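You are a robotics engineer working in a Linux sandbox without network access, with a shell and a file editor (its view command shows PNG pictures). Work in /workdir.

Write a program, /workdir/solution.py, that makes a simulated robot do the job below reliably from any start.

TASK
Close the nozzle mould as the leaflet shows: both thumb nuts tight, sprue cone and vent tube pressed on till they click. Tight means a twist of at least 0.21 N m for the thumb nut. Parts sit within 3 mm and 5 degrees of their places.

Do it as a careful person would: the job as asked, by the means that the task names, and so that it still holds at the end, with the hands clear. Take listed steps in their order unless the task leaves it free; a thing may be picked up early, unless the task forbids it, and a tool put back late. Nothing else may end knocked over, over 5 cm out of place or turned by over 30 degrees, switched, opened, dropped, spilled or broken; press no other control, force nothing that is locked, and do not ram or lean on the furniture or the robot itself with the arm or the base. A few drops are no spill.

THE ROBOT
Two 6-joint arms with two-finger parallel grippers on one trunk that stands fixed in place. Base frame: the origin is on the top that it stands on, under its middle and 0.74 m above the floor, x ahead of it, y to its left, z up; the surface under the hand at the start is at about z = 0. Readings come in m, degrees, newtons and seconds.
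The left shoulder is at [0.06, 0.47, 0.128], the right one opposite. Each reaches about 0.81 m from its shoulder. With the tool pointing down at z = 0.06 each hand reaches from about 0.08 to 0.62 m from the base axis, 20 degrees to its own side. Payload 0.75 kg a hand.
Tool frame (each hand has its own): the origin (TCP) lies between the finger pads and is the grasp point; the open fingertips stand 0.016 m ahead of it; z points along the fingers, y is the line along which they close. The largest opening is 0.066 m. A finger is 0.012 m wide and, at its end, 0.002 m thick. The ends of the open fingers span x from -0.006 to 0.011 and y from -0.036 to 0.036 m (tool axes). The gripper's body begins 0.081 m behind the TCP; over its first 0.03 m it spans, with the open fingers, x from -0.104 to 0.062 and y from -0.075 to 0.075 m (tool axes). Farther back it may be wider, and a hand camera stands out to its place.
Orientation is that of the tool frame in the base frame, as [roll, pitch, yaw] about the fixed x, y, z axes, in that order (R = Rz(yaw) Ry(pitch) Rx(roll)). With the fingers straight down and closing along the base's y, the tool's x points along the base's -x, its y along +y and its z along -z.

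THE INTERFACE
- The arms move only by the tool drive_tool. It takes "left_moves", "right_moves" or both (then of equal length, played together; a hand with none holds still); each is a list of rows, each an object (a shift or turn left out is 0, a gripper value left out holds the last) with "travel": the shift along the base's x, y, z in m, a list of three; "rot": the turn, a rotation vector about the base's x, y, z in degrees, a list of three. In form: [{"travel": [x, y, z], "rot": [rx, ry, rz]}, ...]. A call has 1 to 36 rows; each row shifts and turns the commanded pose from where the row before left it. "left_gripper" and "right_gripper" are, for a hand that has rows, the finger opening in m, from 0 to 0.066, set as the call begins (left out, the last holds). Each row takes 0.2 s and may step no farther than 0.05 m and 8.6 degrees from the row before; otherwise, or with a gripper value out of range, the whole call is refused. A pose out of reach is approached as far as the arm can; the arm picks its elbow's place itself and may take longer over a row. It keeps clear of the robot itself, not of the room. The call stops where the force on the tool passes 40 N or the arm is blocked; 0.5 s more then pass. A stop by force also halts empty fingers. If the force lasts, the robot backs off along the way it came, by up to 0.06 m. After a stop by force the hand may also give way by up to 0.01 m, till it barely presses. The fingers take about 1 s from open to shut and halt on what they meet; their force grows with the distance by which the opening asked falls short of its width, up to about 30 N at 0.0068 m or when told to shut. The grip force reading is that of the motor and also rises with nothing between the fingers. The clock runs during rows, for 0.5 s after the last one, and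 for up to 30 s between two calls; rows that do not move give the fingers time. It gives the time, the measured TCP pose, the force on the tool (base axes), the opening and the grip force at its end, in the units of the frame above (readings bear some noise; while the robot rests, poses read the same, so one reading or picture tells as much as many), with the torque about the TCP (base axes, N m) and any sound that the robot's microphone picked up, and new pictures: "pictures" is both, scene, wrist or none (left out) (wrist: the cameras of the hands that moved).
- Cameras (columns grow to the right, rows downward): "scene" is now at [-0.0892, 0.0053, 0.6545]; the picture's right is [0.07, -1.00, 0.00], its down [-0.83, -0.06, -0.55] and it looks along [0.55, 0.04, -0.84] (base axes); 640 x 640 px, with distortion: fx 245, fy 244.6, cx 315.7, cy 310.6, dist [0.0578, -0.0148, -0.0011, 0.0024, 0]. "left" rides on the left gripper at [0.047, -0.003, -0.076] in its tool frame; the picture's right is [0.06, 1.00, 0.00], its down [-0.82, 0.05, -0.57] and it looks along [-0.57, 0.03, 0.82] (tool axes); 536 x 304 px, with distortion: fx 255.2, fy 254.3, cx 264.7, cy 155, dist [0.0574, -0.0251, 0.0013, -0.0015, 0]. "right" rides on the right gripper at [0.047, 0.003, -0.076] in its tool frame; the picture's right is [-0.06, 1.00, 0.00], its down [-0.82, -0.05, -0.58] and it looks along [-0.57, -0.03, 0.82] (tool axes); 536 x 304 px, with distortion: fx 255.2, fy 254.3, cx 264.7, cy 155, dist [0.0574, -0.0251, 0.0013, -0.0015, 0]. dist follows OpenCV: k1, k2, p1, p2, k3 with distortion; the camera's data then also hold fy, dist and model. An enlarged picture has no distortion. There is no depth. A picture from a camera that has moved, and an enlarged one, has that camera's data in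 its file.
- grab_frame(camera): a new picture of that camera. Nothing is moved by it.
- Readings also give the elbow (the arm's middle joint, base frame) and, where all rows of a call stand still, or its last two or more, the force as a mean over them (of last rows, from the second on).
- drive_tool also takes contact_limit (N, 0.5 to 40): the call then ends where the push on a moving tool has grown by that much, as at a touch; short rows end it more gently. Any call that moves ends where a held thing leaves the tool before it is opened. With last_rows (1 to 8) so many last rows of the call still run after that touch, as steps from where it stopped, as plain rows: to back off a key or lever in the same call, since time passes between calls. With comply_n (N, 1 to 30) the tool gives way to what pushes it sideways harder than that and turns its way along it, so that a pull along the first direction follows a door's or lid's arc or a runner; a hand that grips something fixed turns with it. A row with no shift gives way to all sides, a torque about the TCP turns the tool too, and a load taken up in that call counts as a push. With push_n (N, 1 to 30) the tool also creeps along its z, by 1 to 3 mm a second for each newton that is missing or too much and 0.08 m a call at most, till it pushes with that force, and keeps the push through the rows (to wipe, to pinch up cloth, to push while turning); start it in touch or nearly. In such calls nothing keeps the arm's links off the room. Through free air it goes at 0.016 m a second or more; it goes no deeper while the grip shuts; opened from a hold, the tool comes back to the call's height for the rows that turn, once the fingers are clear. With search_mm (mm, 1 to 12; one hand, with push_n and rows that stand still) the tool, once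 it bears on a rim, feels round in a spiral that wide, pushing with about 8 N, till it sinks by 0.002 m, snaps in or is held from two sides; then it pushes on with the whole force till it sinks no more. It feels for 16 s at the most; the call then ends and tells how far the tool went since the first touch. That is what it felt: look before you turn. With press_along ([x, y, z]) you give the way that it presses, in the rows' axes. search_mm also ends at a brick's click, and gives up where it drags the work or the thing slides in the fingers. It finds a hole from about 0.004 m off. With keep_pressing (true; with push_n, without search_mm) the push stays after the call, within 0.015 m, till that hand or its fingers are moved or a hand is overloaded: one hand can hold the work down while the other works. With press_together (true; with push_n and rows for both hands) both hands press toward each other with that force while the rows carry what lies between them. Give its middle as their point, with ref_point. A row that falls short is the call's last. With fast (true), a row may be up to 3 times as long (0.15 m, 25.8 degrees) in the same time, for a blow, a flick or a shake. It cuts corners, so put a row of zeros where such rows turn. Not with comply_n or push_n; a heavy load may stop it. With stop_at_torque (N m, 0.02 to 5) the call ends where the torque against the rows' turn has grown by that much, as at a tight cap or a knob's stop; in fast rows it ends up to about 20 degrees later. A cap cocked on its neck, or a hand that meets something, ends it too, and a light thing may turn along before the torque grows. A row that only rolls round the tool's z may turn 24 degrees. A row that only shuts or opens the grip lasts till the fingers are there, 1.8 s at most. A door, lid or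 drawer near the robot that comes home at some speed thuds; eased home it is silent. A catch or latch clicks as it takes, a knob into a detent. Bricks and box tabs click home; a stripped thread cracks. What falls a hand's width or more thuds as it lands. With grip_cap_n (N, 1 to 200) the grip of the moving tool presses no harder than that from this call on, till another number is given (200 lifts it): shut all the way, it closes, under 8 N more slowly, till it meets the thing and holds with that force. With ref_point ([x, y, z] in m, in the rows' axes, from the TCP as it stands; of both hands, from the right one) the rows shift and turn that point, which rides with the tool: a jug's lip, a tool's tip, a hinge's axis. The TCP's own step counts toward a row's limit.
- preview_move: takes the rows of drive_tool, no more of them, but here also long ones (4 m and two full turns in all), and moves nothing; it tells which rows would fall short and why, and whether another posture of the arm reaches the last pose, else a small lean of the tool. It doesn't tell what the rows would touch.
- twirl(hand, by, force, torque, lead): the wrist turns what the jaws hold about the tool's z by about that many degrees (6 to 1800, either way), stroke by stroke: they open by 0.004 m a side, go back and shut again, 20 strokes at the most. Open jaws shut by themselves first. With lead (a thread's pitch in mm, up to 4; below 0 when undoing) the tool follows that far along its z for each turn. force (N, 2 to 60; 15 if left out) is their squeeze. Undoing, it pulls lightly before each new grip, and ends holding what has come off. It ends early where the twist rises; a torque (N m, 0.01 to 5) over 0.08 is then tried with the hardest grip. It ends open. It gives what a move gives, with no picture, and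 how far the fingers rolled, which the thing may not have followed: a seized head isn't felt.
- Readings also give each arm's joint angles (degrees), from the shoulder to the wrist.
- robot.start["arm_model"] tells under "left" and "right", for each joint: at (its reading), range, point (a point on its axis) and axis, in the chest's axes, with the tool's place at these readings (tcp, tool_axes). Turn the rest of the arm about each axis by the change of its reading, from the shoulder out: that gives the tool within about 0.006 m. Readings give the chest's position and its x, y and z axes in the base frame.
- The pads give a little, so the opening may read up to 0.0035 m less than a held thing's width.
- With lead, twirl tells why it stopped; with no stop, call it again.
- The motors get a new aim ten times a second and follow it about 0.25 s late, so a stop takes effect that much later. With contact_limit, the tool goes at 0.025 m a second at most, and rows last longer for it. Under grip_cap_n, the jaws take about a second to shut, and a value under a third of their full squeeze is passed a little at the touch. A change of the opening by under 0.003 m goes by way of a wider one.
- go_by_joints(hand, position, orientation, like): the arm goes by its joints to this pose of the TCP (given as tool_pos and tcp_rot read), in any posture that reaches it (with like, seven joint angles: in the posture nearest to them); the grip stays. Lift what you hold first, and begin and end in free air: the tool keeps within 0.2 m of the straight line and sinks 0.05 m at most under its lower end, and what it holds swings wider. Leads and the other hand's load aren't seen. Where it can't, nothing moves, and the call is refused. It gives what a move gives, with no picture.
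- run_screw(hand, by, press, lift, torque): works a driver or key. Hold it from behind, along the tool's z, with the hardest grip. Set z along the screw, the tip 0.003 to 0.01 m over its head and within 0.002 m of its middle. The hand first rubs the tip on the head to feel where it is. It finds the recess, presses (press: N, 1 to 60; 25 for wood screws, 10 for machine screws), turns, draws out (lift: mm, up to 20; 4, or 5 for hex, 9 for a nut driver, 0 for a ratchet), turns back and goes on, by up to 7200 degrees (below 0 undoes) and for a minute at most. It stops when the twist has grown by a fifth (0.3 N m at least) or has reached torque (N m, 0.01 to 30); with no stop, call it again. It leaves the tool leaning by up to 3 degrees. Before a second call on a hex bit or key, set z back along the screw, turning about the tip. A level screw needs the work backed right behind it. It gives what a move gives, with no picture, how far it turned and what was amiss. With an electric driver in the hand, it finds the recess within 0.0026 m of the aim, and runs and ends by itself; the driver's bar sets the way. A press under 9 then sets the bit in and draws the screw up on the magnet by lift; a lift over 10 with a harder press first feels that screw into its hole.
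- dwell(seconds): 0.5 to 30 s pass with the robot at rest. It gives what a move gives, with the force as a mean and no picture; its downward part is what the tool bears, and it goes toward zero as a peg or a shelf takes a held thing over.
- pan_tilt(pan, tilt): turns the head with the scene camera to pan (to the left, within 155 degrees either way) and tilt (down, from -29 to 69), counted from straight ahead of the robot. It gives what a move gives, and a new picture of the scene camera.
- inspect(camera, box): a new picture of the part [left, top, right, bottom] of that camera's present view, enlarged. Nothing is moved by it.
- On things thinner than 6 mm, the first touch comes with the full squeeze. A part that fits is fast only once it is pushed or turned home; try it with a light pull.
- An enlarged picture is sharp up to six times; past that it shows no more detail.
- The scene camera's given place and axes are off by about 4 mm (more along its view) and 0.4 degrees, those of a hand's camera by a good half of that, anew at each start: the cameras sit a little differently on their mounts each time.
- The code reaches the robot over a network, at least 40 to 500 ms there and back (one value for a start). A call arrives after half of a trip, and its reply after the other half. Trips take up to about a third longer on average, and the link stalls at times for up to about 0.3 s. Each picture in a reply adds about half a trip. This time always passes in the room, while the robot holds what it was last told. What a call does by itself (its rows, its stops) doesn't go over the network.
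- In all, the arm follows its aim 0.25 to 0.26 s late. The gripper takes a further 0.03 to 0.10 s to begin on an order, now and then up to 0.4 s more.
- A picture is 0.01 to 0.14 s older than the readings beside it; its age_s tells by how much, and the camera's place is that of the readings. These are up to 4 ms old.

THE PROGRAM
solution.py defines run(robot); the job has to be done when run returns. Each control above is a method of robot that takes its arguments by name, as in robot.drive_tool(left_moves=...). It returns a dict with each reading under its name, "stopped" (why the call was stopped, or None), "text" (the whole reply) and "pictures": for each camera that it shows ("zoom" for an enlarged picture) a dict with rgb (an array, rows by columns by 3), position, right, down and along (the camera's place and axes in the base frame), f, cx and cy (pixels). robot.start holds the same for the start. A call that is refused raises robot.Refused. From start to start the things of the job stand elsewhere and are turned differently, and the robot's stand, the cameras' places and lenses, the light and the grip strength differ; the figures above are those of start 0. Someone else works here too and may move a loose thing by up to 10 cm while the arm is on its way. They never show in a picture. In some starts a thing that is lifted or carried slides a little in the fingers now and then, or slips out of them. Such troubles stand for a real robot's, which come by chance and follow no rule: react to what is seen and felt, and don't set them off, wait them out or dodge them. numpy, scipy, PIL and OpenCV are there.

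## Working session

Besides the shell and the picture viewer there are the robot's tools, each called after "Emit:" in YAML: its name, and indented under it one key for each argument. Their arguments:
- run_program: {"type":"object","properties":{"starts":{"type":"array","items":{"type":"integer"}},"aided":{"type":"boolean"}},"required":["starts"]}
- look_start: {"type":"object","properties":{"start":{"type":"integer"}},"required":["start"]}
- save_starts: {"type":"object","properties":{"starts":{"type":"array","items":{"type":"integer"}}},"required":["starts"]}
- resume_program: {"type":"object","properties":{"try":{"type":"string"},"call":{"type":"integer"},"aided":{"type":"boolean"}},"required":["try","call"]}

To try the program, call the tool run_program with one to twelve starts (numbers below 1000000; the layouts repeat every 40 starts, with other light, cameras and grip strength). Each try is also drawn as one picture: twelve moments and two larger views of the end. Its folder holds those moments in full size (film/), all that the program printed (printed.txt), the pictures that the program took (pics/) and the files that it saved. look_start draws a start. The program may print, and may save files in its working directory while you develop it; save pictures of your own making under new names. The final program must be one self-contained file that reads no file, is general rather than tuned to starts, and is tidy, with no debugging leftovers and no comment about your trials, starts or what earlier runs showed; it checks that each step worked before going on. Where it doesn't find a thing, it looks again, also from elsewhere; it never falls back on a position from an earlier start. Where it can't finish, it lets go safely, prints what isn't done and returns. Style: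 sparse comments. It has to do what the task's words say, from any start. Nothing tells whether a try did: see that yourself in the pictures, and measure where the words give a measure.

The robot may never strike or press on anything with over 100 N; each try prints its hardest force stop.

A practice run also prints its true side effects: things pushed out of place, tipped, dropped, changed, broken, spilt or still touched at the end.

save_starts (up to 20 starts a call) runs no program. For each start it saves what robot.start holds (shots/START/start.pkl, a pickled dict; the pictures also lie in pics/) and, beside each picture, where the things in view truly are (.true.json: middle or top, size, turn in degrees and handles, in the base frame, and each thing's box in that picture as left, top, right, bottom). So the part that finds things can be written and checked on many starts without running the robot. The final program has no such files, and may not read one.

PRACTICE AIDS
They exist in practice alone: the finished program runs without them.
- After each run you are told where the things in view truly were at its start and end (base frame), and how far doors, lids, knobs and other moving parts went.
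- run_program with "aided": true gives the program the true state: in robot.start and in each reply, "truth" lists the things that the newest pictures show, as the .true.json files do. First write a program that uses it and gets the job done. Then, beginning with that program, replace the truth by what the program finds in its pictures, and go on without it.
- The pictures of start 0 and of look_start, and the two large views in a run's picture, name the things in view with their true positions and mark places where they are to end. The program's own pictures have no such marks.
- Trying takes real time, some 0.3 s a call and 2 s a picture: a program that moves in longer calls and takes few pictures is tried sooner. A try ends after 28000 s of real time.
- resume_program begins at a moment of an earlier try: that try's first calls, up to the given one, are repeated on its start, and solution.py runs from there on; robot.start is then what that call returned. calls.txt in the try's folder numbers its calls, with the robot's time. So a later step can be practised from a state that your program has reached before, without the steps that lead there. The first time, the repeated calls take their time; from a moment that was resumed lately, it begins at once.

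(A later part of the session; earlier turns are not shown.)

View /tmp/m.png

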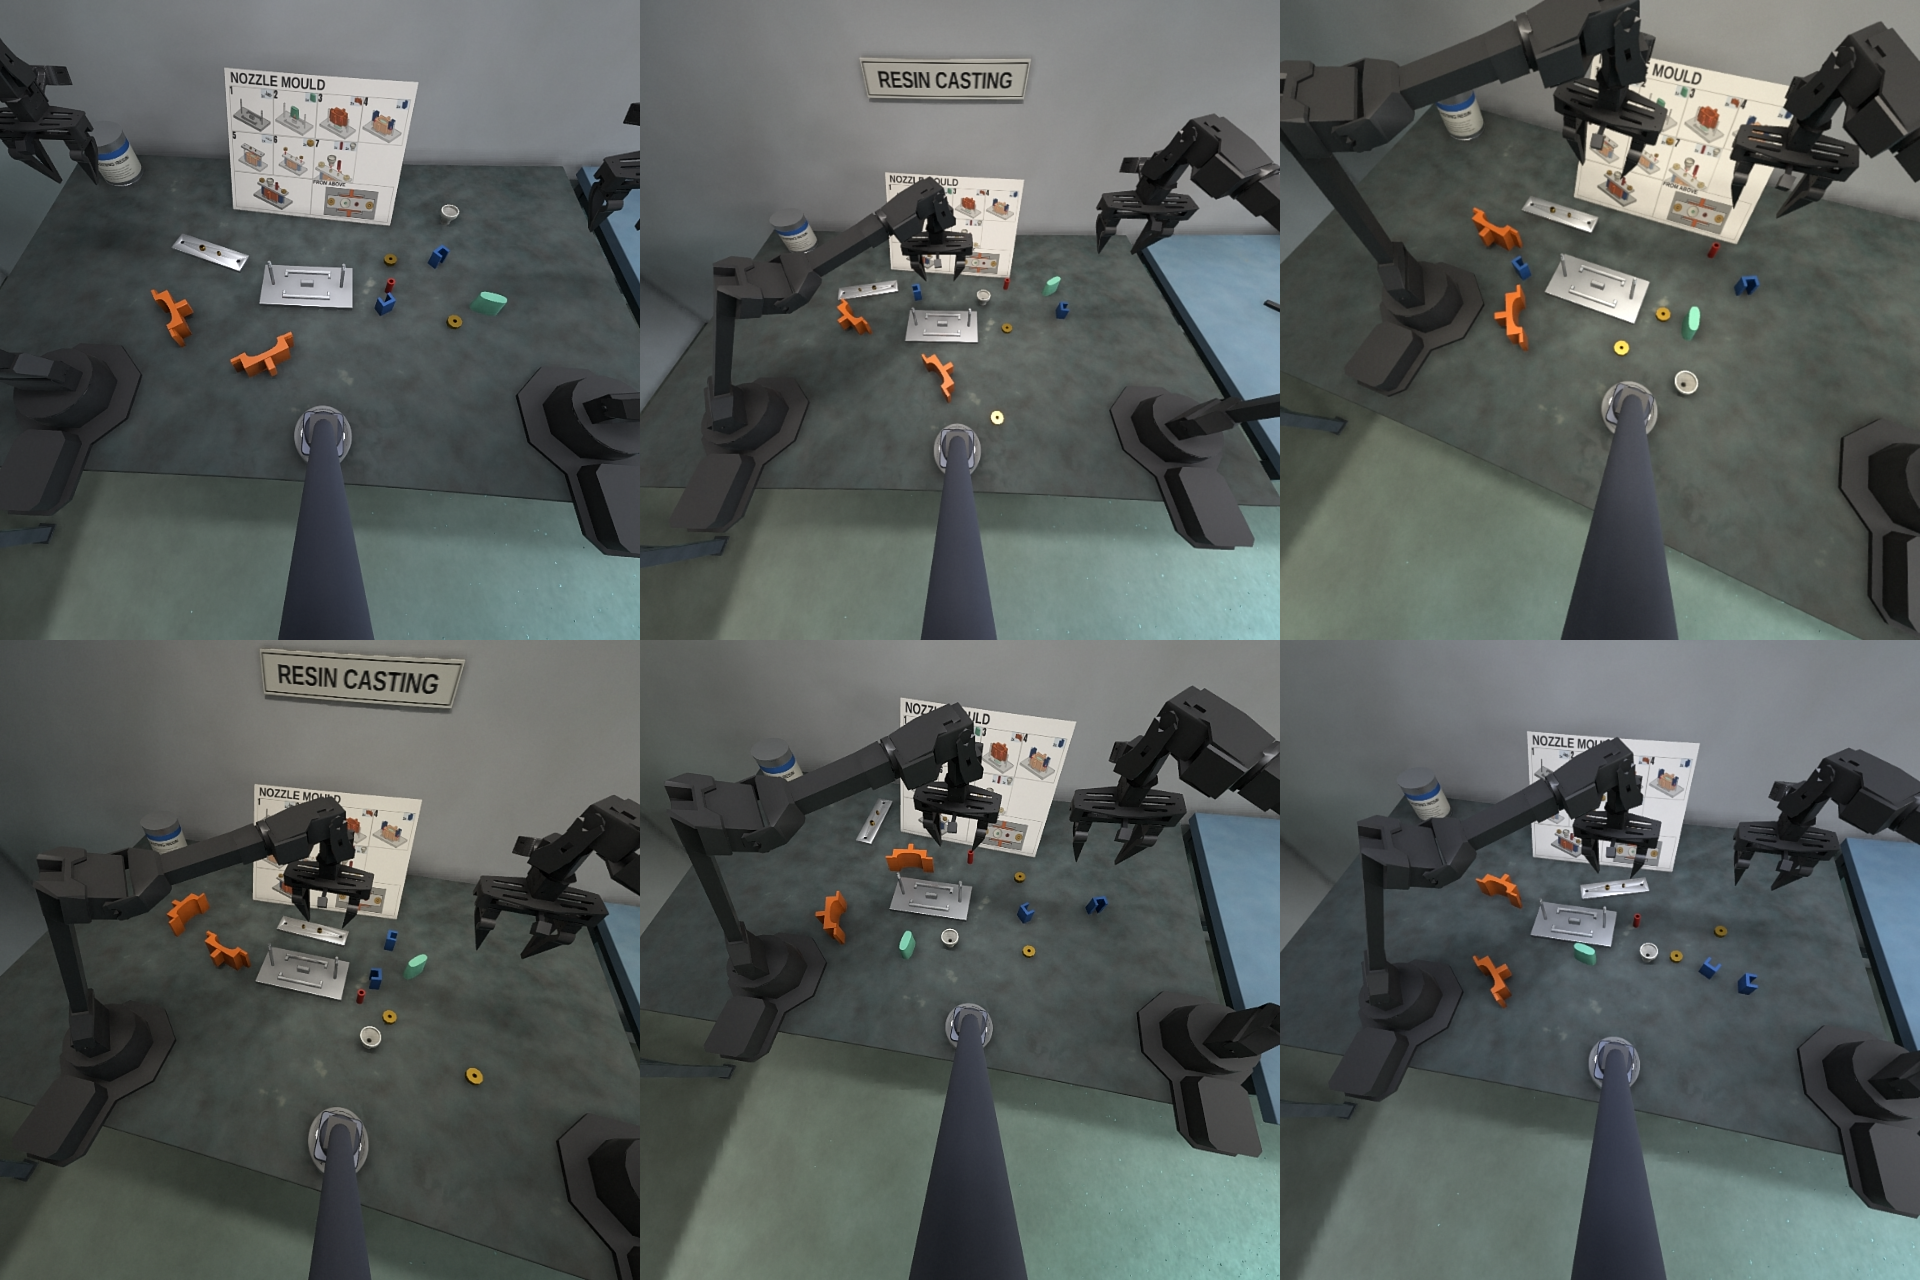

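```bash
cd /workdir && ls runs/003_start0 runs/003_start0/pics; cat runs/003_start0/calls.txt; head -50 runs/003_start0/printed.txt; cat > /workdir/mont.py <<'EOF'
import sys
from PIL import Image
def mont(files,out,cols=3,scale=1):
    ims=[Image.open(f).convert('RGB') for f in files]
    w=max(i.width for i in ims);h=max(i.height for i in ims)
    rows=(len(ims)+cols-1)//cols
    W=Image.new('RGB',(w*cols,h*rows))
    for i,m in enumerate(ims): W.paste(m,(i%cols*w,i//cols*h))
    if scale!=1: W=W.resize((int(W.width*scale),int(W.height*scale)),Image.LANCZOS)
    W.save(out)
if __name__=='__main__':
    mont(sys.argv[4:],sys.argv[1],int(sys.argv[2]),float(sys.argv[3]))
EOF
python3 mont.py /tmp/m.png 2 1 runs/003_start0/pics/00[3-6]*.png; python3 mont.py /tmp/m2.png 3 1 runs/003_start0/pics/00[7-9]*.png runs/003_start0/pics/01*.png
```

```text
runs/003_start0:
calls.txt
film
film.png
pics
printed.txt
solution.py

runs/003_start0/pics:
000_left.json
000_left.png
000_right.json
000_right.png
000_scene.json
000_scene.png
001_scene.json
001_scene.png
002_zoom.json
002_zoom.png
003_zoom.json
003_zoom.png
004_zoom.json
004_zoom.png
005_zoom.json
005_zoom.png
006_zoom.json
006_zoom.png
007_zoom.json
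007_zoom.png
008_zoom.json
008_zoom.png
009_zoom.json
009_zoom.png
010_zoom.json
010_zoom.png
012_zoom.json
012_zoom.png
013_zoom.json
013_zoom.png
1 2.7 s drive_tool
2 3.3 s inspect
3 3.9 s inspect
4 4.5 s inspect
5 5.1 s inspect
6 5.7 s inspect
7 6.2 s inspect
8 6.8 s inspect
9 7.4 s inspect
10 8.0 s inspect
11 8.6 s inspect
12 9.3 s inspect
t: 2.7
left_tool_pos: [0.2381, 0.5028, 0.3153]
left_tcp_rot: [-179.8, -1.3, 179.6]
left_ft_force: [0.4, 0.2, -3.8]
left_torque: [0.04, -0.14, 0.06]
left_gripper_width: 0.066
left_finger_force: 0.1
left_joint angles: [-10.4, -29.9, 0.0, 101.0, 0.0, 110.3, -10.8]
left_elbow: [-0.036, 0.452, 0.418]
right_tool_pos: [0.2182, -0.4522, 0.3506]
right_tcp_rot: [179.8, -1.2, -179.6]
right_ft_force: [-0.3, 0.5, -4.0]
right_torque: [0.06, -0.12, 0.04]
right_gripper_width: 0.066
right_finger_force: 0.0
right_joint angles: [6.1, -31.2, 0.0, 94.5, 0.3, 117.9, 5.8]
right_elbow: [-0.0439, -0.481, 0.4148]
left joints allow a turn about the tool's z of: [160.0, -180.0]
right joints allow a turn about the tool's z of: [170.0, -180.0]
chest position: [0.0, -0.0002, 0.1279]
chest axes: [[1.0, 0.0, 0.0], [0.0, 1.0, 0.0], [0.0, 0.0, 1.0]]
head pan, tilt: [4.3, 56.7]
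4.41 times; it has an f, cx and cy of its own
{'position': array([-0.0892,  0.0053,  0.6545]), 'right': array([ 0.0748, -0.9972,  0.    ]), 'down': array([-0.8331, -0.0625, -0.5495]), 'along': array([ 0.548 ,  0.0411, -0.8355]), 'f': 1981.4, 'cx': 645.8, 'cy': 1317.9, 'age_s': 0.047, 'rgb': (640, 640, 3)}
{'position': array([-0.0892,  0.0053,  0.6545]), 'right': array([ 0.0748, -0.9972,  0.    ]), 'down': array([-0.8331, -0.0625, -0.5495]), 'along': array([ 0.548 ,  0.0411, -0.8355]), 'f': 1961.2, 'cx': 124.9, 'cy': 1307.4, 'age_s': 0.052, 'rgb': (640, 640, 3)}
{'position': array([-0.0892,  0.0053,  0.6545]), 'right': array([ 0.0748, -0.9972,  0.    ]), 'down': array([-0.8331, -0.0625, -0.5495]), 'along': array([ 0.548 ,  0.0411, -0.8355]), 'f': 1971.3, 'cx': 645.8, 'cy': 922.7, 'age_s': 0.045, 'rgb': (640, 640, 3)}
{'position': array([-0.0892,  0.0053,  0.6545]), 'right': array([ 0.0748, -0.9972,  0.    ]), 'down': array([-0.8331, -0.0625, -0.5495]), 'along': array([ 0.548 ,  0.0411, -0.8355]), 'f': 1949.2, 'cx': 124.8, 'cy': 916.0, 'age_s': 0.024, 'rgb': (640, 640, 3)}
{'position': array([-0.0892,  0.0053,  0.6545]), 'right': array([ 0.0748, -0.9972,  0.    ]), 'down': array([-0.8331, -0.0625, -0.5495]), 'along': array([ 0.548 ,  0.0411, -0.8355]), 'f': 1572.2, 'cx': 356.6, 'cy': 323.6, 'age_s': 0.04, 'rgb': (640, 640, 3)}
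{'position': array([-0.0892,  0.0053,  0.6545]), 'right': array([ 0.0748, -0.9972,  0.    ]), 'down': array([-0.8331, -0.0625, -0.5495]), 'along': array([ 0.548 ,  0.0411, -0.8355]), 'f': 1595.7, 'cx': 904.5, 'cy': 356.1, 'age_s': 0.032, 'rgb': (640, 640, 3)}
{'position': array([-0.0892,  0.0053,  0.6545]), 'right': array([ 0.0748, -0.9972,  0.    ]), 'down': array([-0.8331, -0.0625, -0.5495]), 'along': array([ 0.548 ,  0.0411, -0.8355]), 'f': 1585.2, 'cx': 773.2, 'cy': -157.2, 'age_s': 0.025, 'rgb': (640, 640, 3)}
{'position': array([-0.0892,  0.0053,  0.6545]), 'right': array([ 0.0748, -0.9972,  0.    ]), 'down': array([-0.8331, -0.0625, -0.5495]), 'along': array([ 0.548 ,  0.0411, -0.8355]), 'f': 1961.2, 'cx': 365.7, 'cy': 603.6, 'age_s': 0.05, 'rgb': (640, 640, 3)}
{'position': array([-0.0892,  0.0053,  0.6545]), 'right': array([ 0.0748, -0.9972,  0.    ]), 'down': array([-0.8331, -0.0625, -0.5495]), 'along': array([ 0.548 ,  0.0411, -0.8355]), 'f': 2014.7, 'cx': -443.8, 'cy': 324.6, 'age_s': 0.053, 'rgb': (640, 640, 3)}
{'position': array([-0.0892,  0.0053,  0.6545]), 'right': array([ 0.0748, -0.9972,  0.    ]), 'down': array([-0.8331, -0.0625, -0.5495]), 'along': array([ 0.548 ,  0.0411, -0.8355]), 'f': 1321.0, 'cx': 84.5, 'cy': 68.0, 'age_s': 0.029, 'rgb': (640, 640, 3)}
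```

View /tmp/m.png

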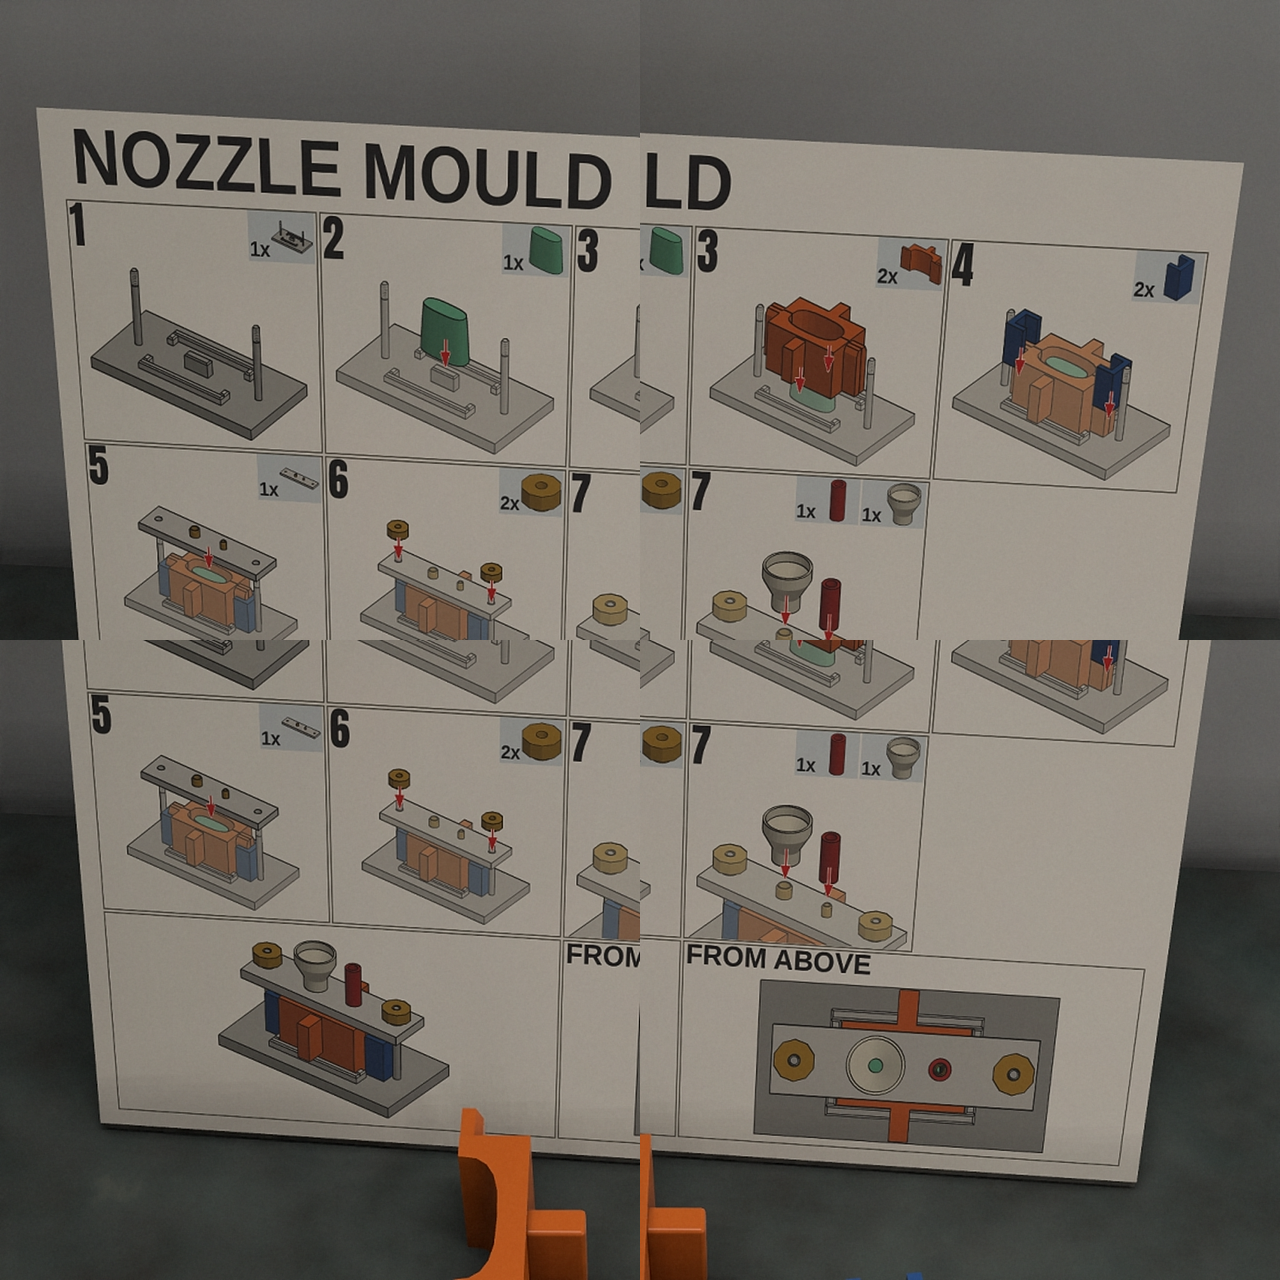

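View /tmp/m2.png

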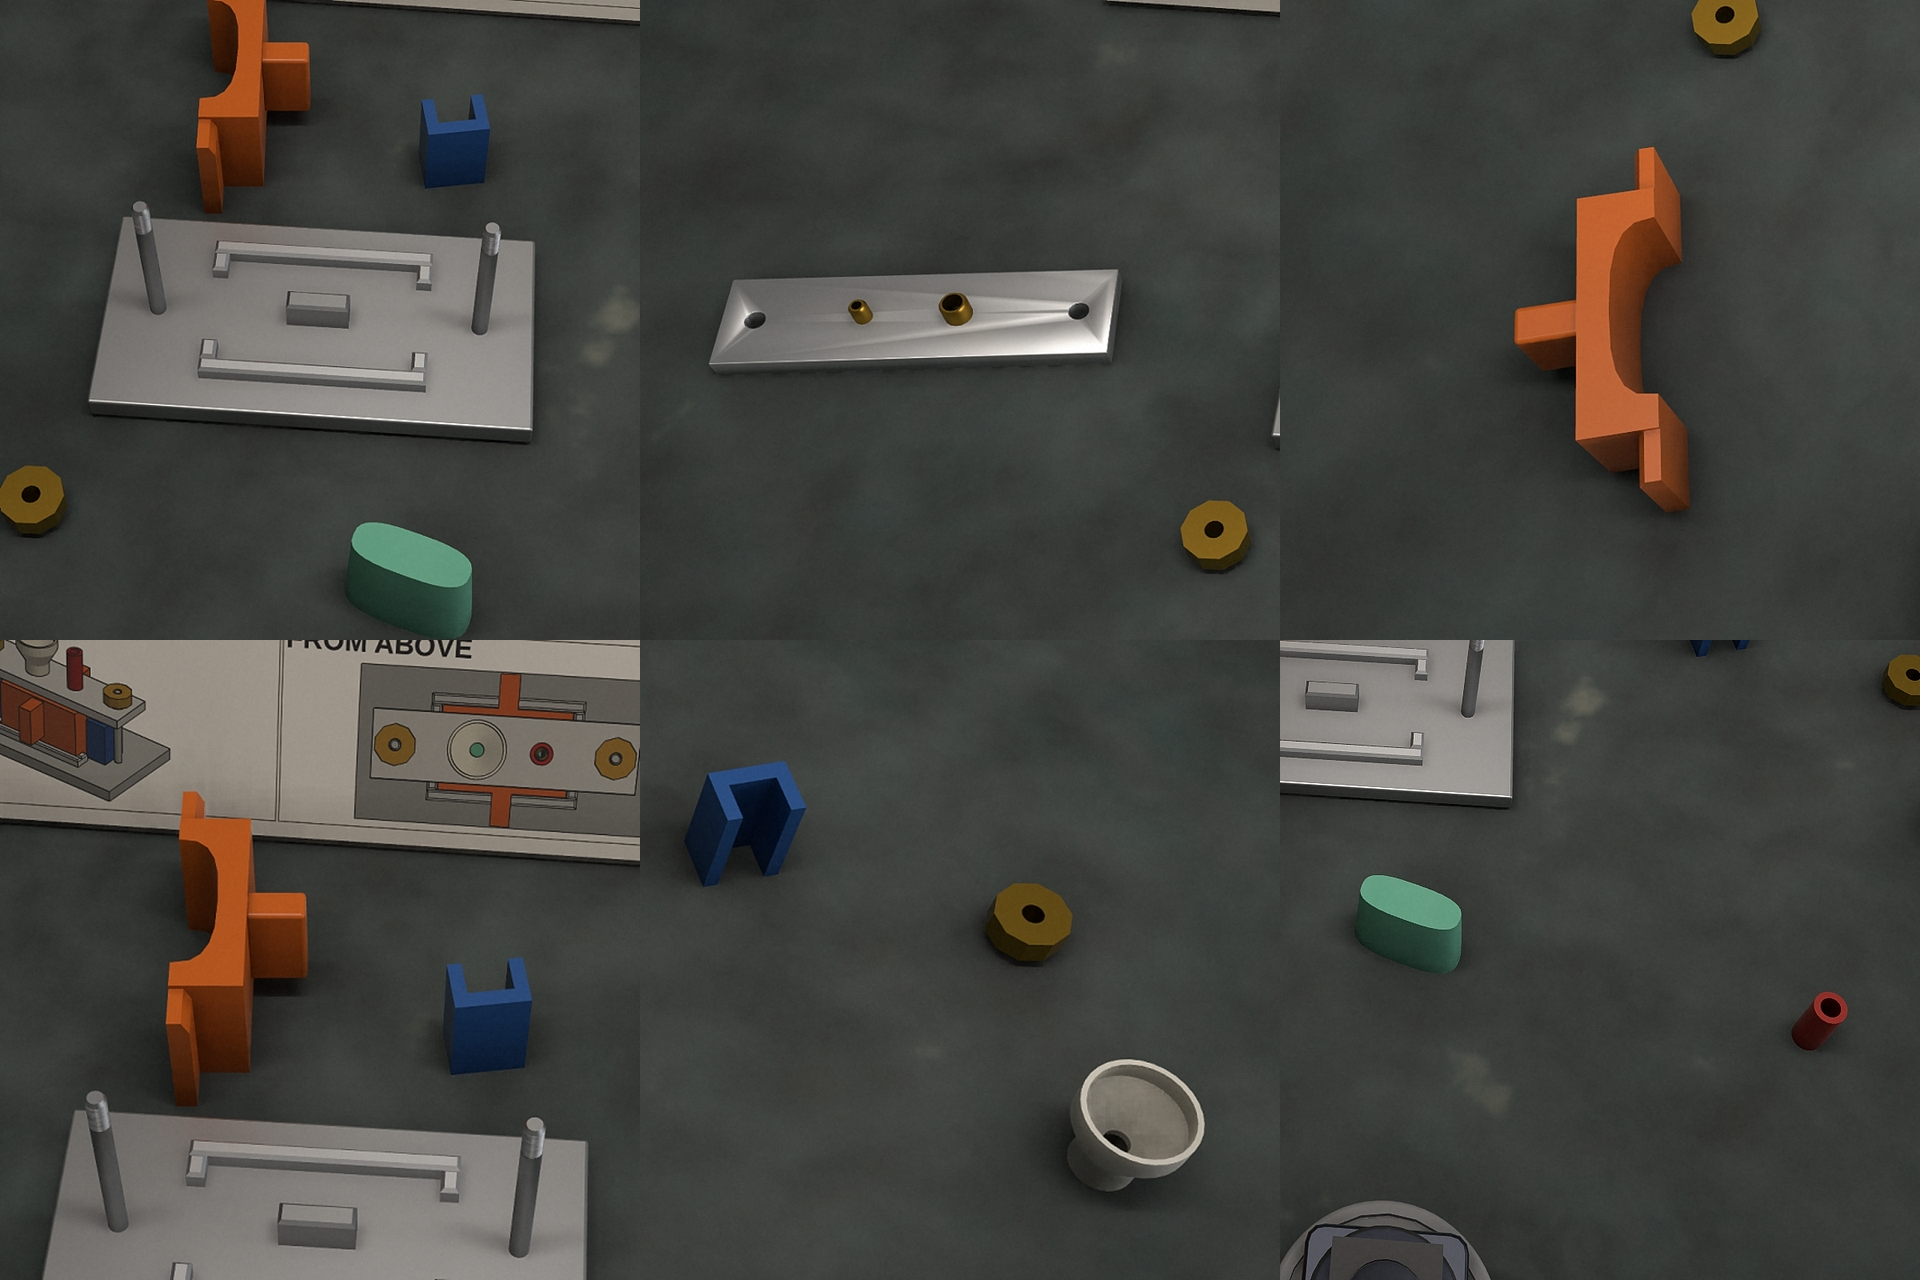

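```bash
cd /workdir
cat > solution.py <<'EOF'
import numpy as np, os, sys, time
def show(r,tag,h='left'):
    print(tag, r['t'], r[h+'_tool_pos'], r[h+'_tcp_rot'], r[h+'_ft_force'], r[h+'_joint angles'], r['stopped'])
def run(robot):
    print(os.getcwd(), [a for a in dir(robot) if not a.startswith('_')])
    show(robot.start,'start')
    for i in range(3):
        show(robot.drive_tool(left_moves=[{}]),'zero')
    for ax in range(3):
        for sg in (1,-1):
            for i in range(8):
                t=[0,0,0];t[ax]=0.001*sg
                show(robot.drive_tool(left_moves=[{"travel":t}]),f'{t}')
    for t in ([0,0,-0.01],[0,0,0.01],[0.01,0,0],[-0.01,0,0],[0,0.01,0],[0,-0.01,0]):
        r=robot.drive_tool(left_moves=[{"travel":t}]*5)
        show(r,f'5x{t}')
        r=robot.drive_tool(left_moves=[{}]*5)
        show(r,'zero')
    print(r['text'])
    r=robot.inspect(camera="left", box=[0,0,536,304])
    print(r['text'],{a:(b if a!='rgb' else b.shape) for a,b in r['pictures']['zoom'].items()}, r.keys())
    r=robot.inspect(camera="left", box=[100,0,404,304])
    print(r['text'],{a:(b if a!='rgb' else b.shape) for a,b in r['pictures']['zoom'].items()})
    r=robot.inspect(camera="left", box=[100,0,200,60])
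    print(r['text'],{a:(b if a!='rgb' else b.shape) for a,b in r['pictures']['zoom'].items()})
    print(r.get('truth'))
    r=robot.preview_move(left_moves=[{"travel":[0.3,0,0]}])
    print(r)
EOF
```

```text
(no output)
```

Emit:
run_program:
  starts: [0]
  aided: true

```text
start 0: the program ran to its end; ended at 82 s after 67 calls; force stops 0; side effects: none; picture: runs/004_start0/film.png
truly, at the start (base frame, m): oval core middle [0.192, -0.002, 0.025], turned -107.0 degrees; mould half middle [0.077, 0.191, 0.028], turned 13.0 degrees; flange clip middle [0.404, -0.179, 0.022], turned 16.0 degrees; mould half middle [0.465, 0.093, 0.028], turned -176.0 degrees; flange clip middle [0.439, -0.011, 0.022], turned -169.0 degrees; mould lid middle [0.332, 0.339, 0.01], turned 96.0 degrees; thumb nut middle [0.224, 0.171, 0.008], turned -70.0 degrees; thumb nut middle [0.374, -0.289, 0.008], turned 147.0 degrees; sprue cone middle [0.277, -0.304, 0.019], turned -100.0 degrees; vent tube middle [0.156, -0.208, 0.02], turned -135.0 degrees; mould base plate middle [0.33, 0.05, 0.048], turned -90.0 degrees; leaflet middle [0.647, 0.086, 0.133], turned -91.0 degrees
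truly, at the end (base frame, m): oval core middle [0.192, -0.002, 0.025], turned -107.0 degrees; mould half middle [0.077, 0.191, 0.028], turned 13.0 degrees; flange clip middle [0.404, -0.179, 0.022], turned 16.0 degrees; mould half middle [0.465, 0.093, 0.028], turned -176.0 degrees; flange clip middle [0.439, -0.011, 0.022], turned -169.0 degrees; mould lid middle [0.332, 0.339, 0.01], turned 96.0 degrees; thumb nut middle [0.224, 0.171, 0.008], turned -70.0 degrees; thumb nut middle [0.374, -0.289, 0.008], turned 147.0 degrees; sprue cone middle [0.277, -0.304, 0.019], turned -100.0 degrees; vent tube middle [0.156, -0.208, 0.02], turned -135.0 degrees; mould base plate middle [0.33, 0.05, 0.048], turned -90.0 degrees; leaflet middle [0.647, 0.086, 0.133], turned -91.0 degrees
, 'tilt': 0, 'foot_top_z': [0.0, 0.038]}, {'name': 'vent tube', 'centre': [0.156, -0.208, 0.02], 'size': [0.016, 0.015, 0.04], 'yaw': -135.0, 'tilt': 0, 'foot_top_z': [0.0, 0.04]}, {'name': 'mould base plate', 'centre': [0.33, 0.05, 0.048], 'size': [0.21, 0.11, 0.096], 'yaw': -90.0, 'tilt': 0, 'foot_top_z': [0.0, 0.096]}, {'name': 'leaflet', 'centre': [0.647, 0.086, 0.133], 'size': [0.42, 0.193, 0.265], 'yaw': -91.0, 'tilt': 0, 'foot_top_z': [0.0, 0.265]}]
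{'stopped': None, 'text': 'left hand would fall short: row 1 (row 1: the arm is stretched; short by 0.191 m and 0.0 degrees; no clear posture reaches the last pose from here)', 'left hand would fall short': 'row 1 (row 1: the arm is stretched; short by 0.191 m and 0.0 degrees; no clear posture reaches the last pose from here)', 'truth': [{'name': 'oval core', 'centre': [0.192, -0.002, 0.025], 'size': [0.058, 0.026, 0.05], 'yaw': -107.0, 'tilt': 0, 'foot_top_z': [0.0, 0.05]}, {'name': 'mould half', 'centre': [0.077, 0.191, 0.028], 'size': [0.128, 0.054, 0.056], 'yaw': 13.0, 'tilt': 0, 'foot_top_z': [0.0, 0.056]}, {'name': 'flange clip', 'centre': [0.404, -0.179, 0.022], 'size': [0.023, 0.031, 0.044], 'yaw': 16.0, 'tilt': 0, 'foot_top_z': [0.0, 0.044]}, {'name': 'mould half', 'centre': [0.465, 0.093, 0.028], 'size': [0.128, 0.054, 0.056], 'yaw': -176.0, 'tilt': 0, 'foot_top_z': [0.0, 0.056]}, {'name': 'flange clip', 'centre': [0.439, -0.011, 0.022], 'size': [0.023, 0.031, 0.044], 'yaw': -169.0, 'tilt': 0, 'foot_top_z': [0.0, 0.044]}, {'name': 'mould lid', 'centre': [0.332, 0.339, 0.01], 'size': [0.19, 0.05, 0.02], 'yaw': 96.0, 'tilt': 0, 'foot_top_z': [0.0, 0.02]}, {'name': 'thumb nut', 'centre': [0.224, 0.171, 0.008], 'size': [0.03, 0.029, 0.016], 'yaw': -70.0, 'tilt': 0, 'foot_top_z': [0.0, 0.016]}, {'name': 'thumb nut', 'centre': [0.374, -0.289, 0.008], 'size': [0.03, 0.029, 0.016], 'yaw': 147.0, 'tilt': 0, 'foot_top_z': [0.0, 0.016]}, {'name': 'sprue cone', 'centre': [0.277, -0.304, 0.019], 'size': [0.042, 0.04, 0.038], 'yaw': -100.0, 'tilt': 0, 'foot_top_z': [0.0, 0.038]}, {'name': 'vent tube', 'centre': [0.156, -0.208, 0.02], 'size': [0.016, 0.015, 0.04], 'yaw': -135.0, 'tilt': 0, 'foot_top_z': [0.0, 0.04]}, {'name': 'mould base plate', 'centre': [0.33, 0.05, 0.048],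 'size': [0.21, 0.11, 0.096], 'yaw': -90.0, 'tilt': 0, 'foot_top_z': [0.0, 0.096]}, {'name': 'leaflet', 'centre': [0.647, 0.086, 0.133], 'size': [0.42, 0.193, 0.265], 'yaw': -91.0, 'tilt': 0, 'foot_top_z': [0.0, 0.265]}], 'pictures': {}}
```

```bash
cd /workdir; cat $(ls -d runs/* | tail -1)/printed.txt | cut -c1-600
```

```text
/workdir/runs/004_start0 ['Refused', 'start']
start 0.0 [0.3366, 0.1033, 0.2125] [179.1, -0.6, 179.6] [0.1, 0.6, 0.0] [53.0, 21.2, 0.0, 63.8, 0.0, 96.1, 52.6] None
zero 0.9 [0.3364, 0.1035, 0.2125] [179.1, -0.6, 179.6] [-1.3, 2.2, -1.7] [53.0, 21.2, 0.0, 63.8, 0.0, 96.1, 52.6] None
zero 2.0 [0.3364, 0.1035, 0.2125] [179.1, -0.6, 179.6] [-0.6, 2.1, -1.3] [53.0, 21.2, 0.0, 63.8, 0.0, 96.1, 52.6] None
zero 3.2 [0.3364, 0.1035, 0.2126] [179.1, -0.6, 179.6] [-1.2, 0.7, -1.1] [53.0, 21.2, 0.0, 63.8, 0.0, 96.1, 52.6] None
[0.001, 0, 0] 4.3 [0.3364, 0.1036, 0.2126] [179.1, -0.7, 179.6] [-2.8, 4.1, -2.0] [53.0, 21.2, 0.0, 63.8, 0.0, 96.2, 52.5] None
[0.001, 0, 0] 5.4 [0.3364, 0.1036, 0.2127] [179.1, -0.7, 179.6] [-5.2, 7.2, -3.4] [53.0, 21.2, 0.0, 63.8, 0.0, 96.2, 52.5] None
[0.001, 0, 0] 6.5 [0.3373, 0.1041, 0.2134] [179.2, -0.6, 179.6] [-6.3, 8.6, -4.5] [52.9, 21.3, 0.0, 63.6, 0.0, 96.2, 52.4] None
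[0.001, 0, 0] 7.6 [0.338, 0.1042, 0.2132] [179.1, -0.6, 179.6] [-6.3, 7.6, -3.6] [52.7, 21.3, 0.0, 63.5, 0.0, 96.3, 52.3] None
[0.001, 0, 0] 8.7 [0.3393, 0.1042, 0.2139] [179.2, -0.6, 179.6] [-5.3, 8.1, -4.9] [52.6, 21.4, 0.0, 63.2, 0.0, 96.4, 52.2] None
[0.001, 0, 0] 9.8 [0.3406, 0.1045, 0.2138] [179.2, -0.6, 179.6] [-6.8, 8.7, -4.5] [52.5, 21.6, 0.0, 63.0, 0.0, 96.4, 52.1] None
[0.001, 0, 0] 10.8 [0.3418, 0.1044, 0.2135] [179.2, -0.6, 179.6] [-6.7, 7.6, -4.4] [52.4, 21.7, 0.0, 62.8, 0.0, 96.5, 51.9] None
[0.001, 0, 0] 11.9 [0.342, 0.1043, 0.2136] [179.2, -0.6, 179.6] [-5.0, 7.8, -4.7] [52.4, 21.8, 0.0, 62.8, 0.0, 96.5, 51.9] None
[-0.001, 0, 0] 13.1 [0.3419, 0.1045, 0.2138] [179.2, -0.6, 179.6] [-5.4, 7.4, -4.7] [52.4, 21.8, 0.0, 62.7, 0.0, 96.6, 51.9] None
[-0.001, 0, 0] 14.2 [0.3419, 0.1044, 0.2139] [179.2, -0.6, 179.6] [-1.3, 0.7, -0.6] [52.4, 21.8, 0.0, 62.6, 0.0, 96.6, 51.9] None
[-0.001, 0, 0] 15.2 [0.3419, 0.1044, 0.2139] [179.2, -0.6, 179.6] [0.3, -2.1, 0.9] [52.4, 21.8, 0.0, 62.6, 0.0, 96.6, 51.9] None
[-0.001, 0, 0] 16.3 [0.3418, 0.1041, 0.2138] [179.2, -0.6, 179.7] [4.1, -3.5, 2.4] [52.4, 21.8, 0.0, 62.6, 0.0, 96.6, 52.0] None
[-0.001, 0, 0] 17.4 [0.3411, 0.1038, 0.2136] [179.2, -0.6, 179.6] [0.4, -1.3, 0.2] [52.5, 21.8, 0.0, 62.7, 0.0, 96.6, 52.0] None
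[-0.001, 0, 0] 18.6 [0.3404, 0.1031, 0.2137] [179.2, -0.6, 179.6] [3.5, -4.3, 2.5] [52.6, 21.8, 0.0, 62.7, 0.0, 96.6, 52.2] None
[-0.001, 0, 0] 19.6 [0.34, 0.103, 0.2135] [179.2, -0.6, 179.6] [4.5, -6.0, 3.1] [52.7, 21.8, 0.0, 62.7, 0.0, 96.6, 52.2] None
[-0.001, 0, 0] 20.7 [0.3386, 0.1029, 0.2114] [179.0, -0.8, 179.6] [4.8, -6.6, 3.5] [52.8, 21.8, 0.0, 63.1, 0.0, 96.4, 52.3] None
[0, 0.001, 0] 21.8 [0.3381, 0.1034, 0.2095] [178.8, -1.0, 179.6] [6.0, -8.5, 3.1] [52.8, 21.8, 0.0, 63.5, 0.0, 96.3, 52.3] None
[0, 0.001, 0] 23.0 [0.338, 0.1039, 0.2082] [178.7, -1.0, 179.6] [6.6, -8.8, 3.7] [52.8, 21.8, 0.0, 63.8, 0.0, 96.2, 52.3] None
[0, 0.001, 0] 24.1 [0.3374, 0.1043, 0.2075] [178.5, -1.1, 179.6] [7.7, -9.6, 2.6] [52.8, 21.7, 0.0, 64.0, 0.0, 96.2, 52.3] None
[0, 0.001, 0] 25.2 [0.3373, 0.1045, 0.2075] [178.5, -1.1, 179.6] [6.9, -9.3, 4.6] [52.8, 21.7, 0.0, 64.0, 0.0, 96.1, 52.3] None
[0, 0.001, 0] 26.3 [0.3367, 0.1058, 0.2067] [178.5, -1.2, 179.6] [7.5, -10.3, 3.3] [52.7, 21.4, 0.0, 64.7, 0.0, 95.9, 52.2] None
[0, 0.001, 0] 27.3 [0.3364, 0.1072, 0.2064] [178.5, -1.2, 179.6] [7.4, -10.1, 3.4] [52.7, 21.1, 0.0, 65.1, 0.0, 95.7, 52.2] None
[0, 0.001, 0] 28.4 [0.3364, 0.1082, 0.2067] [178.5, -1.2, 179.6] [6.1, -10.0, 3.5] [52.6, 20.9, 0.0, 65.3, 0.0, 95.7, 52.2] None
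[0, 0.001, 0] 29.5 [0.3373, 0.1097, 0.2066] [178.5, -1.2, 179.6] [7.4, -9.0, 4.1] [52.4, 20.8, 0.0, 65.6, 0.0, 95.6, 52.0] None
[0, -0.001, 0] 30.6 [0.3373, 0.1099, 0.2067] [178.5, -1.2, 179.6] [2.5, -5.5, 1.0] [52.4, 20.8, 0.0, 65.6, 0.1, 95.6, 52.0] None
[0, -0.001, 0] 31.7 [0.3373, 0.1099, 0.2069] [178.5, -1.2, 179.6] [3.1, -3.6, -0.3] [52.4, 20.7, 0.0, 65.6, 0.1, 95.6, 52.0] None
[0, -0.001, 0] 32.8 [0.3373, 0.1099, 0.2071] [178.5, -1.2, 179.6] [0.9, -1.5, -1.1] [52.4, 20.7, 0.0, 65.6, 0.1, 95.6, 52.0] None
[0, -0.001, 0] 33.9 [0.3369, 0.1095, 0.2075] [178.5, -1.2, 179.6] [-2.2, 2.8, -4.6] [52.5, 20.7, 0.0, 65.6, 0.1, 95.6, 52.0] None
[0, -0.001, 0] 35.1 [0.3375, 0.1088, 0.2104] [178.8, -0.9, 179.6] [-3.9, 4.7, -4.3] [52.5, 20.7, 0.0, 65.0, 0.1, 95.8, 52.0] None
[0, -0.001, 0] 36.2 [0.3367, 0.1081, 0.2107] [178.9, -0.9, 179.6] [-2.7, 4.6, -2.5] [52.6, 20.7, 0.0, 65.0, 0.1, 95.8, 52.1] None
[0, -0.001, 0] 37.3 [0.3365, 0.1072, 0.2121] [179.0, -0.8, 179.6] [-4.7, 7.5, -4.2] [52.6, 20.7, 0.0, 64.7, 0.1, 95.9, 52.2] None
[0, -0.001, 0] 38.4 [0.3368, 0.1067, 0.2136] [179.2, -0.7, 179.6] [-6.4, 8.2, -5.2] [52.7, 20.7, 0.0, 64.4, 0.1, 96.0, 52.3] None
[0, 0, 0.001] 39.5 [0.3364, 0.1052, 0.2142] [179.2, -0.7, 179.6] [-5.6, 6.5, -4.4] [52.8, 20.9, 0.0, 64.0, 0.1, 96.2, 52.4] None
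[0, 0, 0.001] 40.6 [0.3364, 0.1051, 0.2144] [179.2, -0.7, 179.6] [-5.6, 7.4, -3.7] [52.8, 20.9, 0.0, 63.9, 0.1, 96.3, 52.4] None
[0, 0, 0.001] 41.7 [0.3362, 0.1052, 0.2157] [179.2, -0.7, 179.6] [-5.8, 8.5, -3.8] [52.8, 20.9, 0.0, 63.7, 0.1, 96.6, 52.4] None
[0, 0, 0.001] 42.9 [0.3361, 0.1053, 0.217] [179.2, -0.7, 179.6] [-6.2, 7.9, -4.9] [52.8, 20.9, 0.0, 63.4, 0.1, 96.8, 52.4] None
[0, 0, 0.001] 44.0 [0.336, 0.1053, 0.2183] [179.2, -0.6, 179.6] [-5.2, 8.1, -4.7] [52.8, 20.9, 0.0, 63.1, 0.1, 97.0, 52.4] None
[0, 0, 0.001] 45.1 [0.3362, 0.1053, 0.2191] [179.2, -0.6, 179.6] [-5.2, 8.2, -3.7] [52.9, 21.0, 0.0, 63.0, 0.1, 97.1, 52.4] None
[0, 0, 0.001] 46.2 [0.3362, 0.1053, 0.2209] [179.2, -0.7, 179.6] [-5.7, 8.5, -4.3] [52.9, 21.0, 0.0, 62.6, 0.1, 97.5, 52.4] None
[0, 0, 0.001] 47.4 [0.3364, 0.1049, 0.2214] [179.2, -0.7, 179.6] [-6.0, 7.8, -5.1] [52.9, 21.1, 0.0, 62.3, 0.1, 97.7, 52.4] None
[0, 0, -0.001] 48.5 [0.3362, 0.1046, 0.2214] [179.2, -0.7, 179.6] [-0.6, 1.7, 0.2] [52.9, 21.1, 0.0, 62.2, 0.1, 97.7, 52.4] None
[0, 0, -0.001] 49.6 [0.3364, 0.1044, 0.2213] [179.2, -0.6, 179.6] [0.7, -1.3, 2.6] [52.9, 21.1, 0.0, 62.2, 0.1, 97.6, 52.4] None
[0, 0, -0.001] 50.7 [0.3369, 0.104, 0.2212] [179.4, -0.5, 179.6] [1.7, -2.5, 2.5] [52.9, 21.1, 0.0, 62.3, 0.1, 97.4, 52.4] None
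[0, 0, -0.001] 51.8 [0.337, 0.1039, 0.2197] [179.4, -0.5, 179.6] [3.0, -3.6, 4.0] [52.9, 21.1, 0.0, 62.5, 0.1, 97.1, 52.4] None
[0, 0, -0.001] 52.9 [0.337, 0.1037, 0.2177] [179.4, -0.5, 179.6] [4.0, -4.2, 3.2] [52.9, 21.2, 0.0, 62.9, 0.1, 96.8, 52.4] None
[0, 0, -0.001] 53.9 [0.3369, 0.1037, 0.2172] [179.3, -0.6, 179.6] [2.7, -3.9, 3.8] [52.9, 21.2, 0.0, 63.0, 0.1, 96.8, 52.4] None
[0, 0, -0.001] 55.0 [0.3371, 0.1033, 0.2164] [179.4, -0.5, 179.5] [2.3, -3.7, 3.5] [52.9, 21.2, 0.0, 63.1, 0.1, 96.6, 52.4] None
[0, 0, -0.001] 56.1 [0.337, 0.1036, 0.2147] [179.3, -0.6, 179.5] [3.2, -4.6, 3.2] [52.9, 21.2, 0.0, 63.5, 0.1, 96.3, 52.4] None
5x[0, 0, -0.01] 58.0 [0.3367, 0.1041, 0.1627] [179.0, -0.8, 179.6] [3.6, -6.4, 2.4] [52.9, 21.2, 0.0, 73.3, 0.1, 86.7, 52.4] None
zero 59.9 [0.3368, 0.104, 0.1624] [179.1, -0.8, 179.6] [1.9, -3.3, 2.6] [52.9, 21.2, 0.0, 73.4, 0.1, 86.6, 52.4] None
5x[0, 0, 0.01] 61.8 [0.3363, 0.1049, 0.2099] [178.9, -0.9, 179.5] [-3.6, 5.1, -4.5] [52.9, 21.1, 0.0, 64.4, 0.1, 95.9, 52.4] None
zero 63.8 [0.3363, 0.1049, 0.2103] [178.9, -0.9, 179.5] [-4.1, 4.0, -3.8] [52.9, 21.1, 0.0, 64.3, 0.1, 96.0, 52.4] None
5x[0.01, 0, 0] 65.7 [0.3846, 0.1046, 0.2133] [179.2, -0.7, 179.7] [-7.6, 8.8, -5.2] [48.4, 28.8, 0.0, 51.4, 0.1, 100.9, 48.1] None
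zero 67.5 [0.3848, 0.1044, 0.2137] [179.3, -0.7, 179.7] [-7.3, 8.7, -5.0] [48.4, 28.9, 0.0, 51.2, 0.1, 100.9, 48.1] None
5x[-0.01, 0, 0] 69.6 [0.3393, 0.1028, 0.2066] [178.5, -1.2, 179.6] [7.3, -9.8, 4.1] [52.7, 22.3, 0.0, 63.3, 0.1, 96.4, 52.2] None
zero 71.5 [0.3388, 0.103, 0.2065] [178.5, -1.2, 179.6] [8.0, -10.4, 3.1] [52.7, 22.2, 0.0, 63.4, 0.1, 96.3, 52.3] None
5x[0, 0.01, 0] 73.4 [0.3369, 0.1512, 0.2091] [178.7, -1.2, 179.6] [7.0, -7.8, 3.2] [49.0, 13.6, 0.0, 75.8, 0.1, 92.4, 48.5] None
zero 75.4 [0.3367, 0.152, 0.2088] [178.7, -1.2, 179.6] [6.2, -7.4, 2.5] [49.0, 13.4, 0.0, 76.1, 0.1, 92.3, 48.5] None
5x[0, -0.01, 0] 77.3 [0.3354, 0.1058, 0.214] [179.2, -0.7, 179.5] [-5.7, 7.9, -4.4] [52.9, 20.6, 0.0, 64.4, 0.1, 96.0, 52.4] None
zero 79.2 [0.3356, 0.1055, 0.2142] [179.2, -0.6, 179.5] [-4.8, 7.4, -2.9] [52.9, 20.7, 0.0, 64.3, 0.1, 96.1, 52.4] None
t: 79.2
left_tool_pos: [0.3356, 0.1055, 0.2142]
left_tcp_rot: [179.2, -0.6, 179.5]
left_ft_force: [-4.8, 7.4, -2.9]
left_mean force: [-5.55, 7.36, -4.08]
left_torque: [-0.09, -0.14, 0.0]
left_gripper_width: 0.066
left_finger_force: 0.0
left_joint angles: [52.9, 20.7, 0.0, 64.3, 0.1, 96.1, 52.4]
left_elbow: [0.1569, 0.3409, 0.3881]
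right_tool_pos: [0.3178, -0.1534, 0.2499]
right_tcp_rot: [-179.3, -0.6, -179.7]
right_ft_force: [0.2, -0.5, 0.9]
right_mean force: [0.12, -0.11, 0.27]
right_torque: [-0.05, 0.03, 0.03]
right_gripper_width: 0.066
right_finger_force: 0.2
right_joint angles: [50.9, 10.6, 0.0, 72.1, 0.1, 98.2, 50.5]
right_elbow: [0.132, -0.382, 0.4121]
left joints allow a turn about the tool's z of: [220.0, -120.0]
chest position: [0.0, -0.0002, 0.1279]
chest axes: [[1.0, 0.0, 0.0], [0.0, 1.0, 0.0], [0.0, 0.0, 1.0]]
head pan, tilt: [4.3, 56.7]
1.02 times; it has an f, cx and cy of its own {'position': array([0.29  , 0.1017, 0.2903]), 'right': array([-0.0514,  0.9986,  0.0128]), 'down': array([0.8237, 0.0352, 0.5659]), 'along': array([ 0.5647,  0.0397, -0.8243]), 'f': 260.5, 'cx': 263.2, 'cy': 156.3, 'age_s': 0.022, 'rgb': (306, 536, 3)} dict_keys(['stopped', 'text', '1.02 times; it has an f, cx and cy of its own', 'truth', 'pictures'])
1.02 times; it has an f, cx and cy of its own {'position': array([0.29  , 0.1017, 0.2903]), 'right': array([-0.0514,  0.9986,  0.0127]), 'down': array([0.8237, 0.0352, 0.566 ]), 'along': array([ 0.5648,  0.0396, -0.8243]), 'f': 260.6, 'cx': 274.0, 'cy': 156.3, 'age_s': 0.031, 'rgb': (306, 536, 3)}
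5.15 times; it has an f, cx and cy of its own {'position': array([0.29  , 0.1016, 0.2904]), 'right': array([-0.0514,  0.9986,  0.0126]), 'down': array([0.8236, 0.0353, 0.566 ]), 'along': array([ 0.5649,  0.0395, -0.8242]), 'f': 1313.2, 'cx': 844.1, 'cy': 786.0, 'age_s': 0.033, 'rgb': (306, 536, 3)}
[{'name': 'oval core', 'centre': [0.192, -0.002, 0.025], 'size': [0.058, 0.026, 0.05], 'yaw': -107.0, 'tilt': 0, 'foot_top_z': [0.0, 0.05]}, {'name': 'mould half', 'centre': [0.077, 0.191, 0.028], 'size': [0.128, 0.054, 0.056], 'yaw': 13.0, 'tilt': 0, 'foot_top_z': [0.0, 0.056]}, {'name': 'flange clip', 'centre': [0.404, -0.179, 0.022], 'size': [0.023, 0.031, 0.044], 'yaw': 16.0, 'tilt': 0, 'foot_top_z': [0.0, 0.044]}, {'name': 'mould half', 'centre': [0.465, 0.093, 0.028], 'size': [0.128, 0.054, 0.056], 'yaw': -176.0, 'tilt': 0, 'foot_top_z': [0.0, 0.056]}, {'name': 'flange clip', 'centre': [
{'stopped': None, 'text': 'left hand would fall short: row 1 (row 1: the arm is stretched; short by 0.191 m and 0.0 degrees; no clear posture reaches the last pose from here)', 'left hand would fall short': 'row 1 (row 1: the arm is stretched; short by 0.191 m and 0.0 degrees; no clear posture reaches the last pose from here)', 'truth': [{'name': 'oval core', 'centre': [0.192, -0.002, 0.025], 'size': [0.058, 0.026, 0.05], 'yaw': -107.0, 'tilt': 0, 'foot_top_z': [0.0, 0.05]}, {'name': 'mould half', 'centre': [0.077, 0.191, 0.028], 'size': [0.128, 0.054, 0.056], 'yaw': 13.0, 'tilt': 0, 'foot_top
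```

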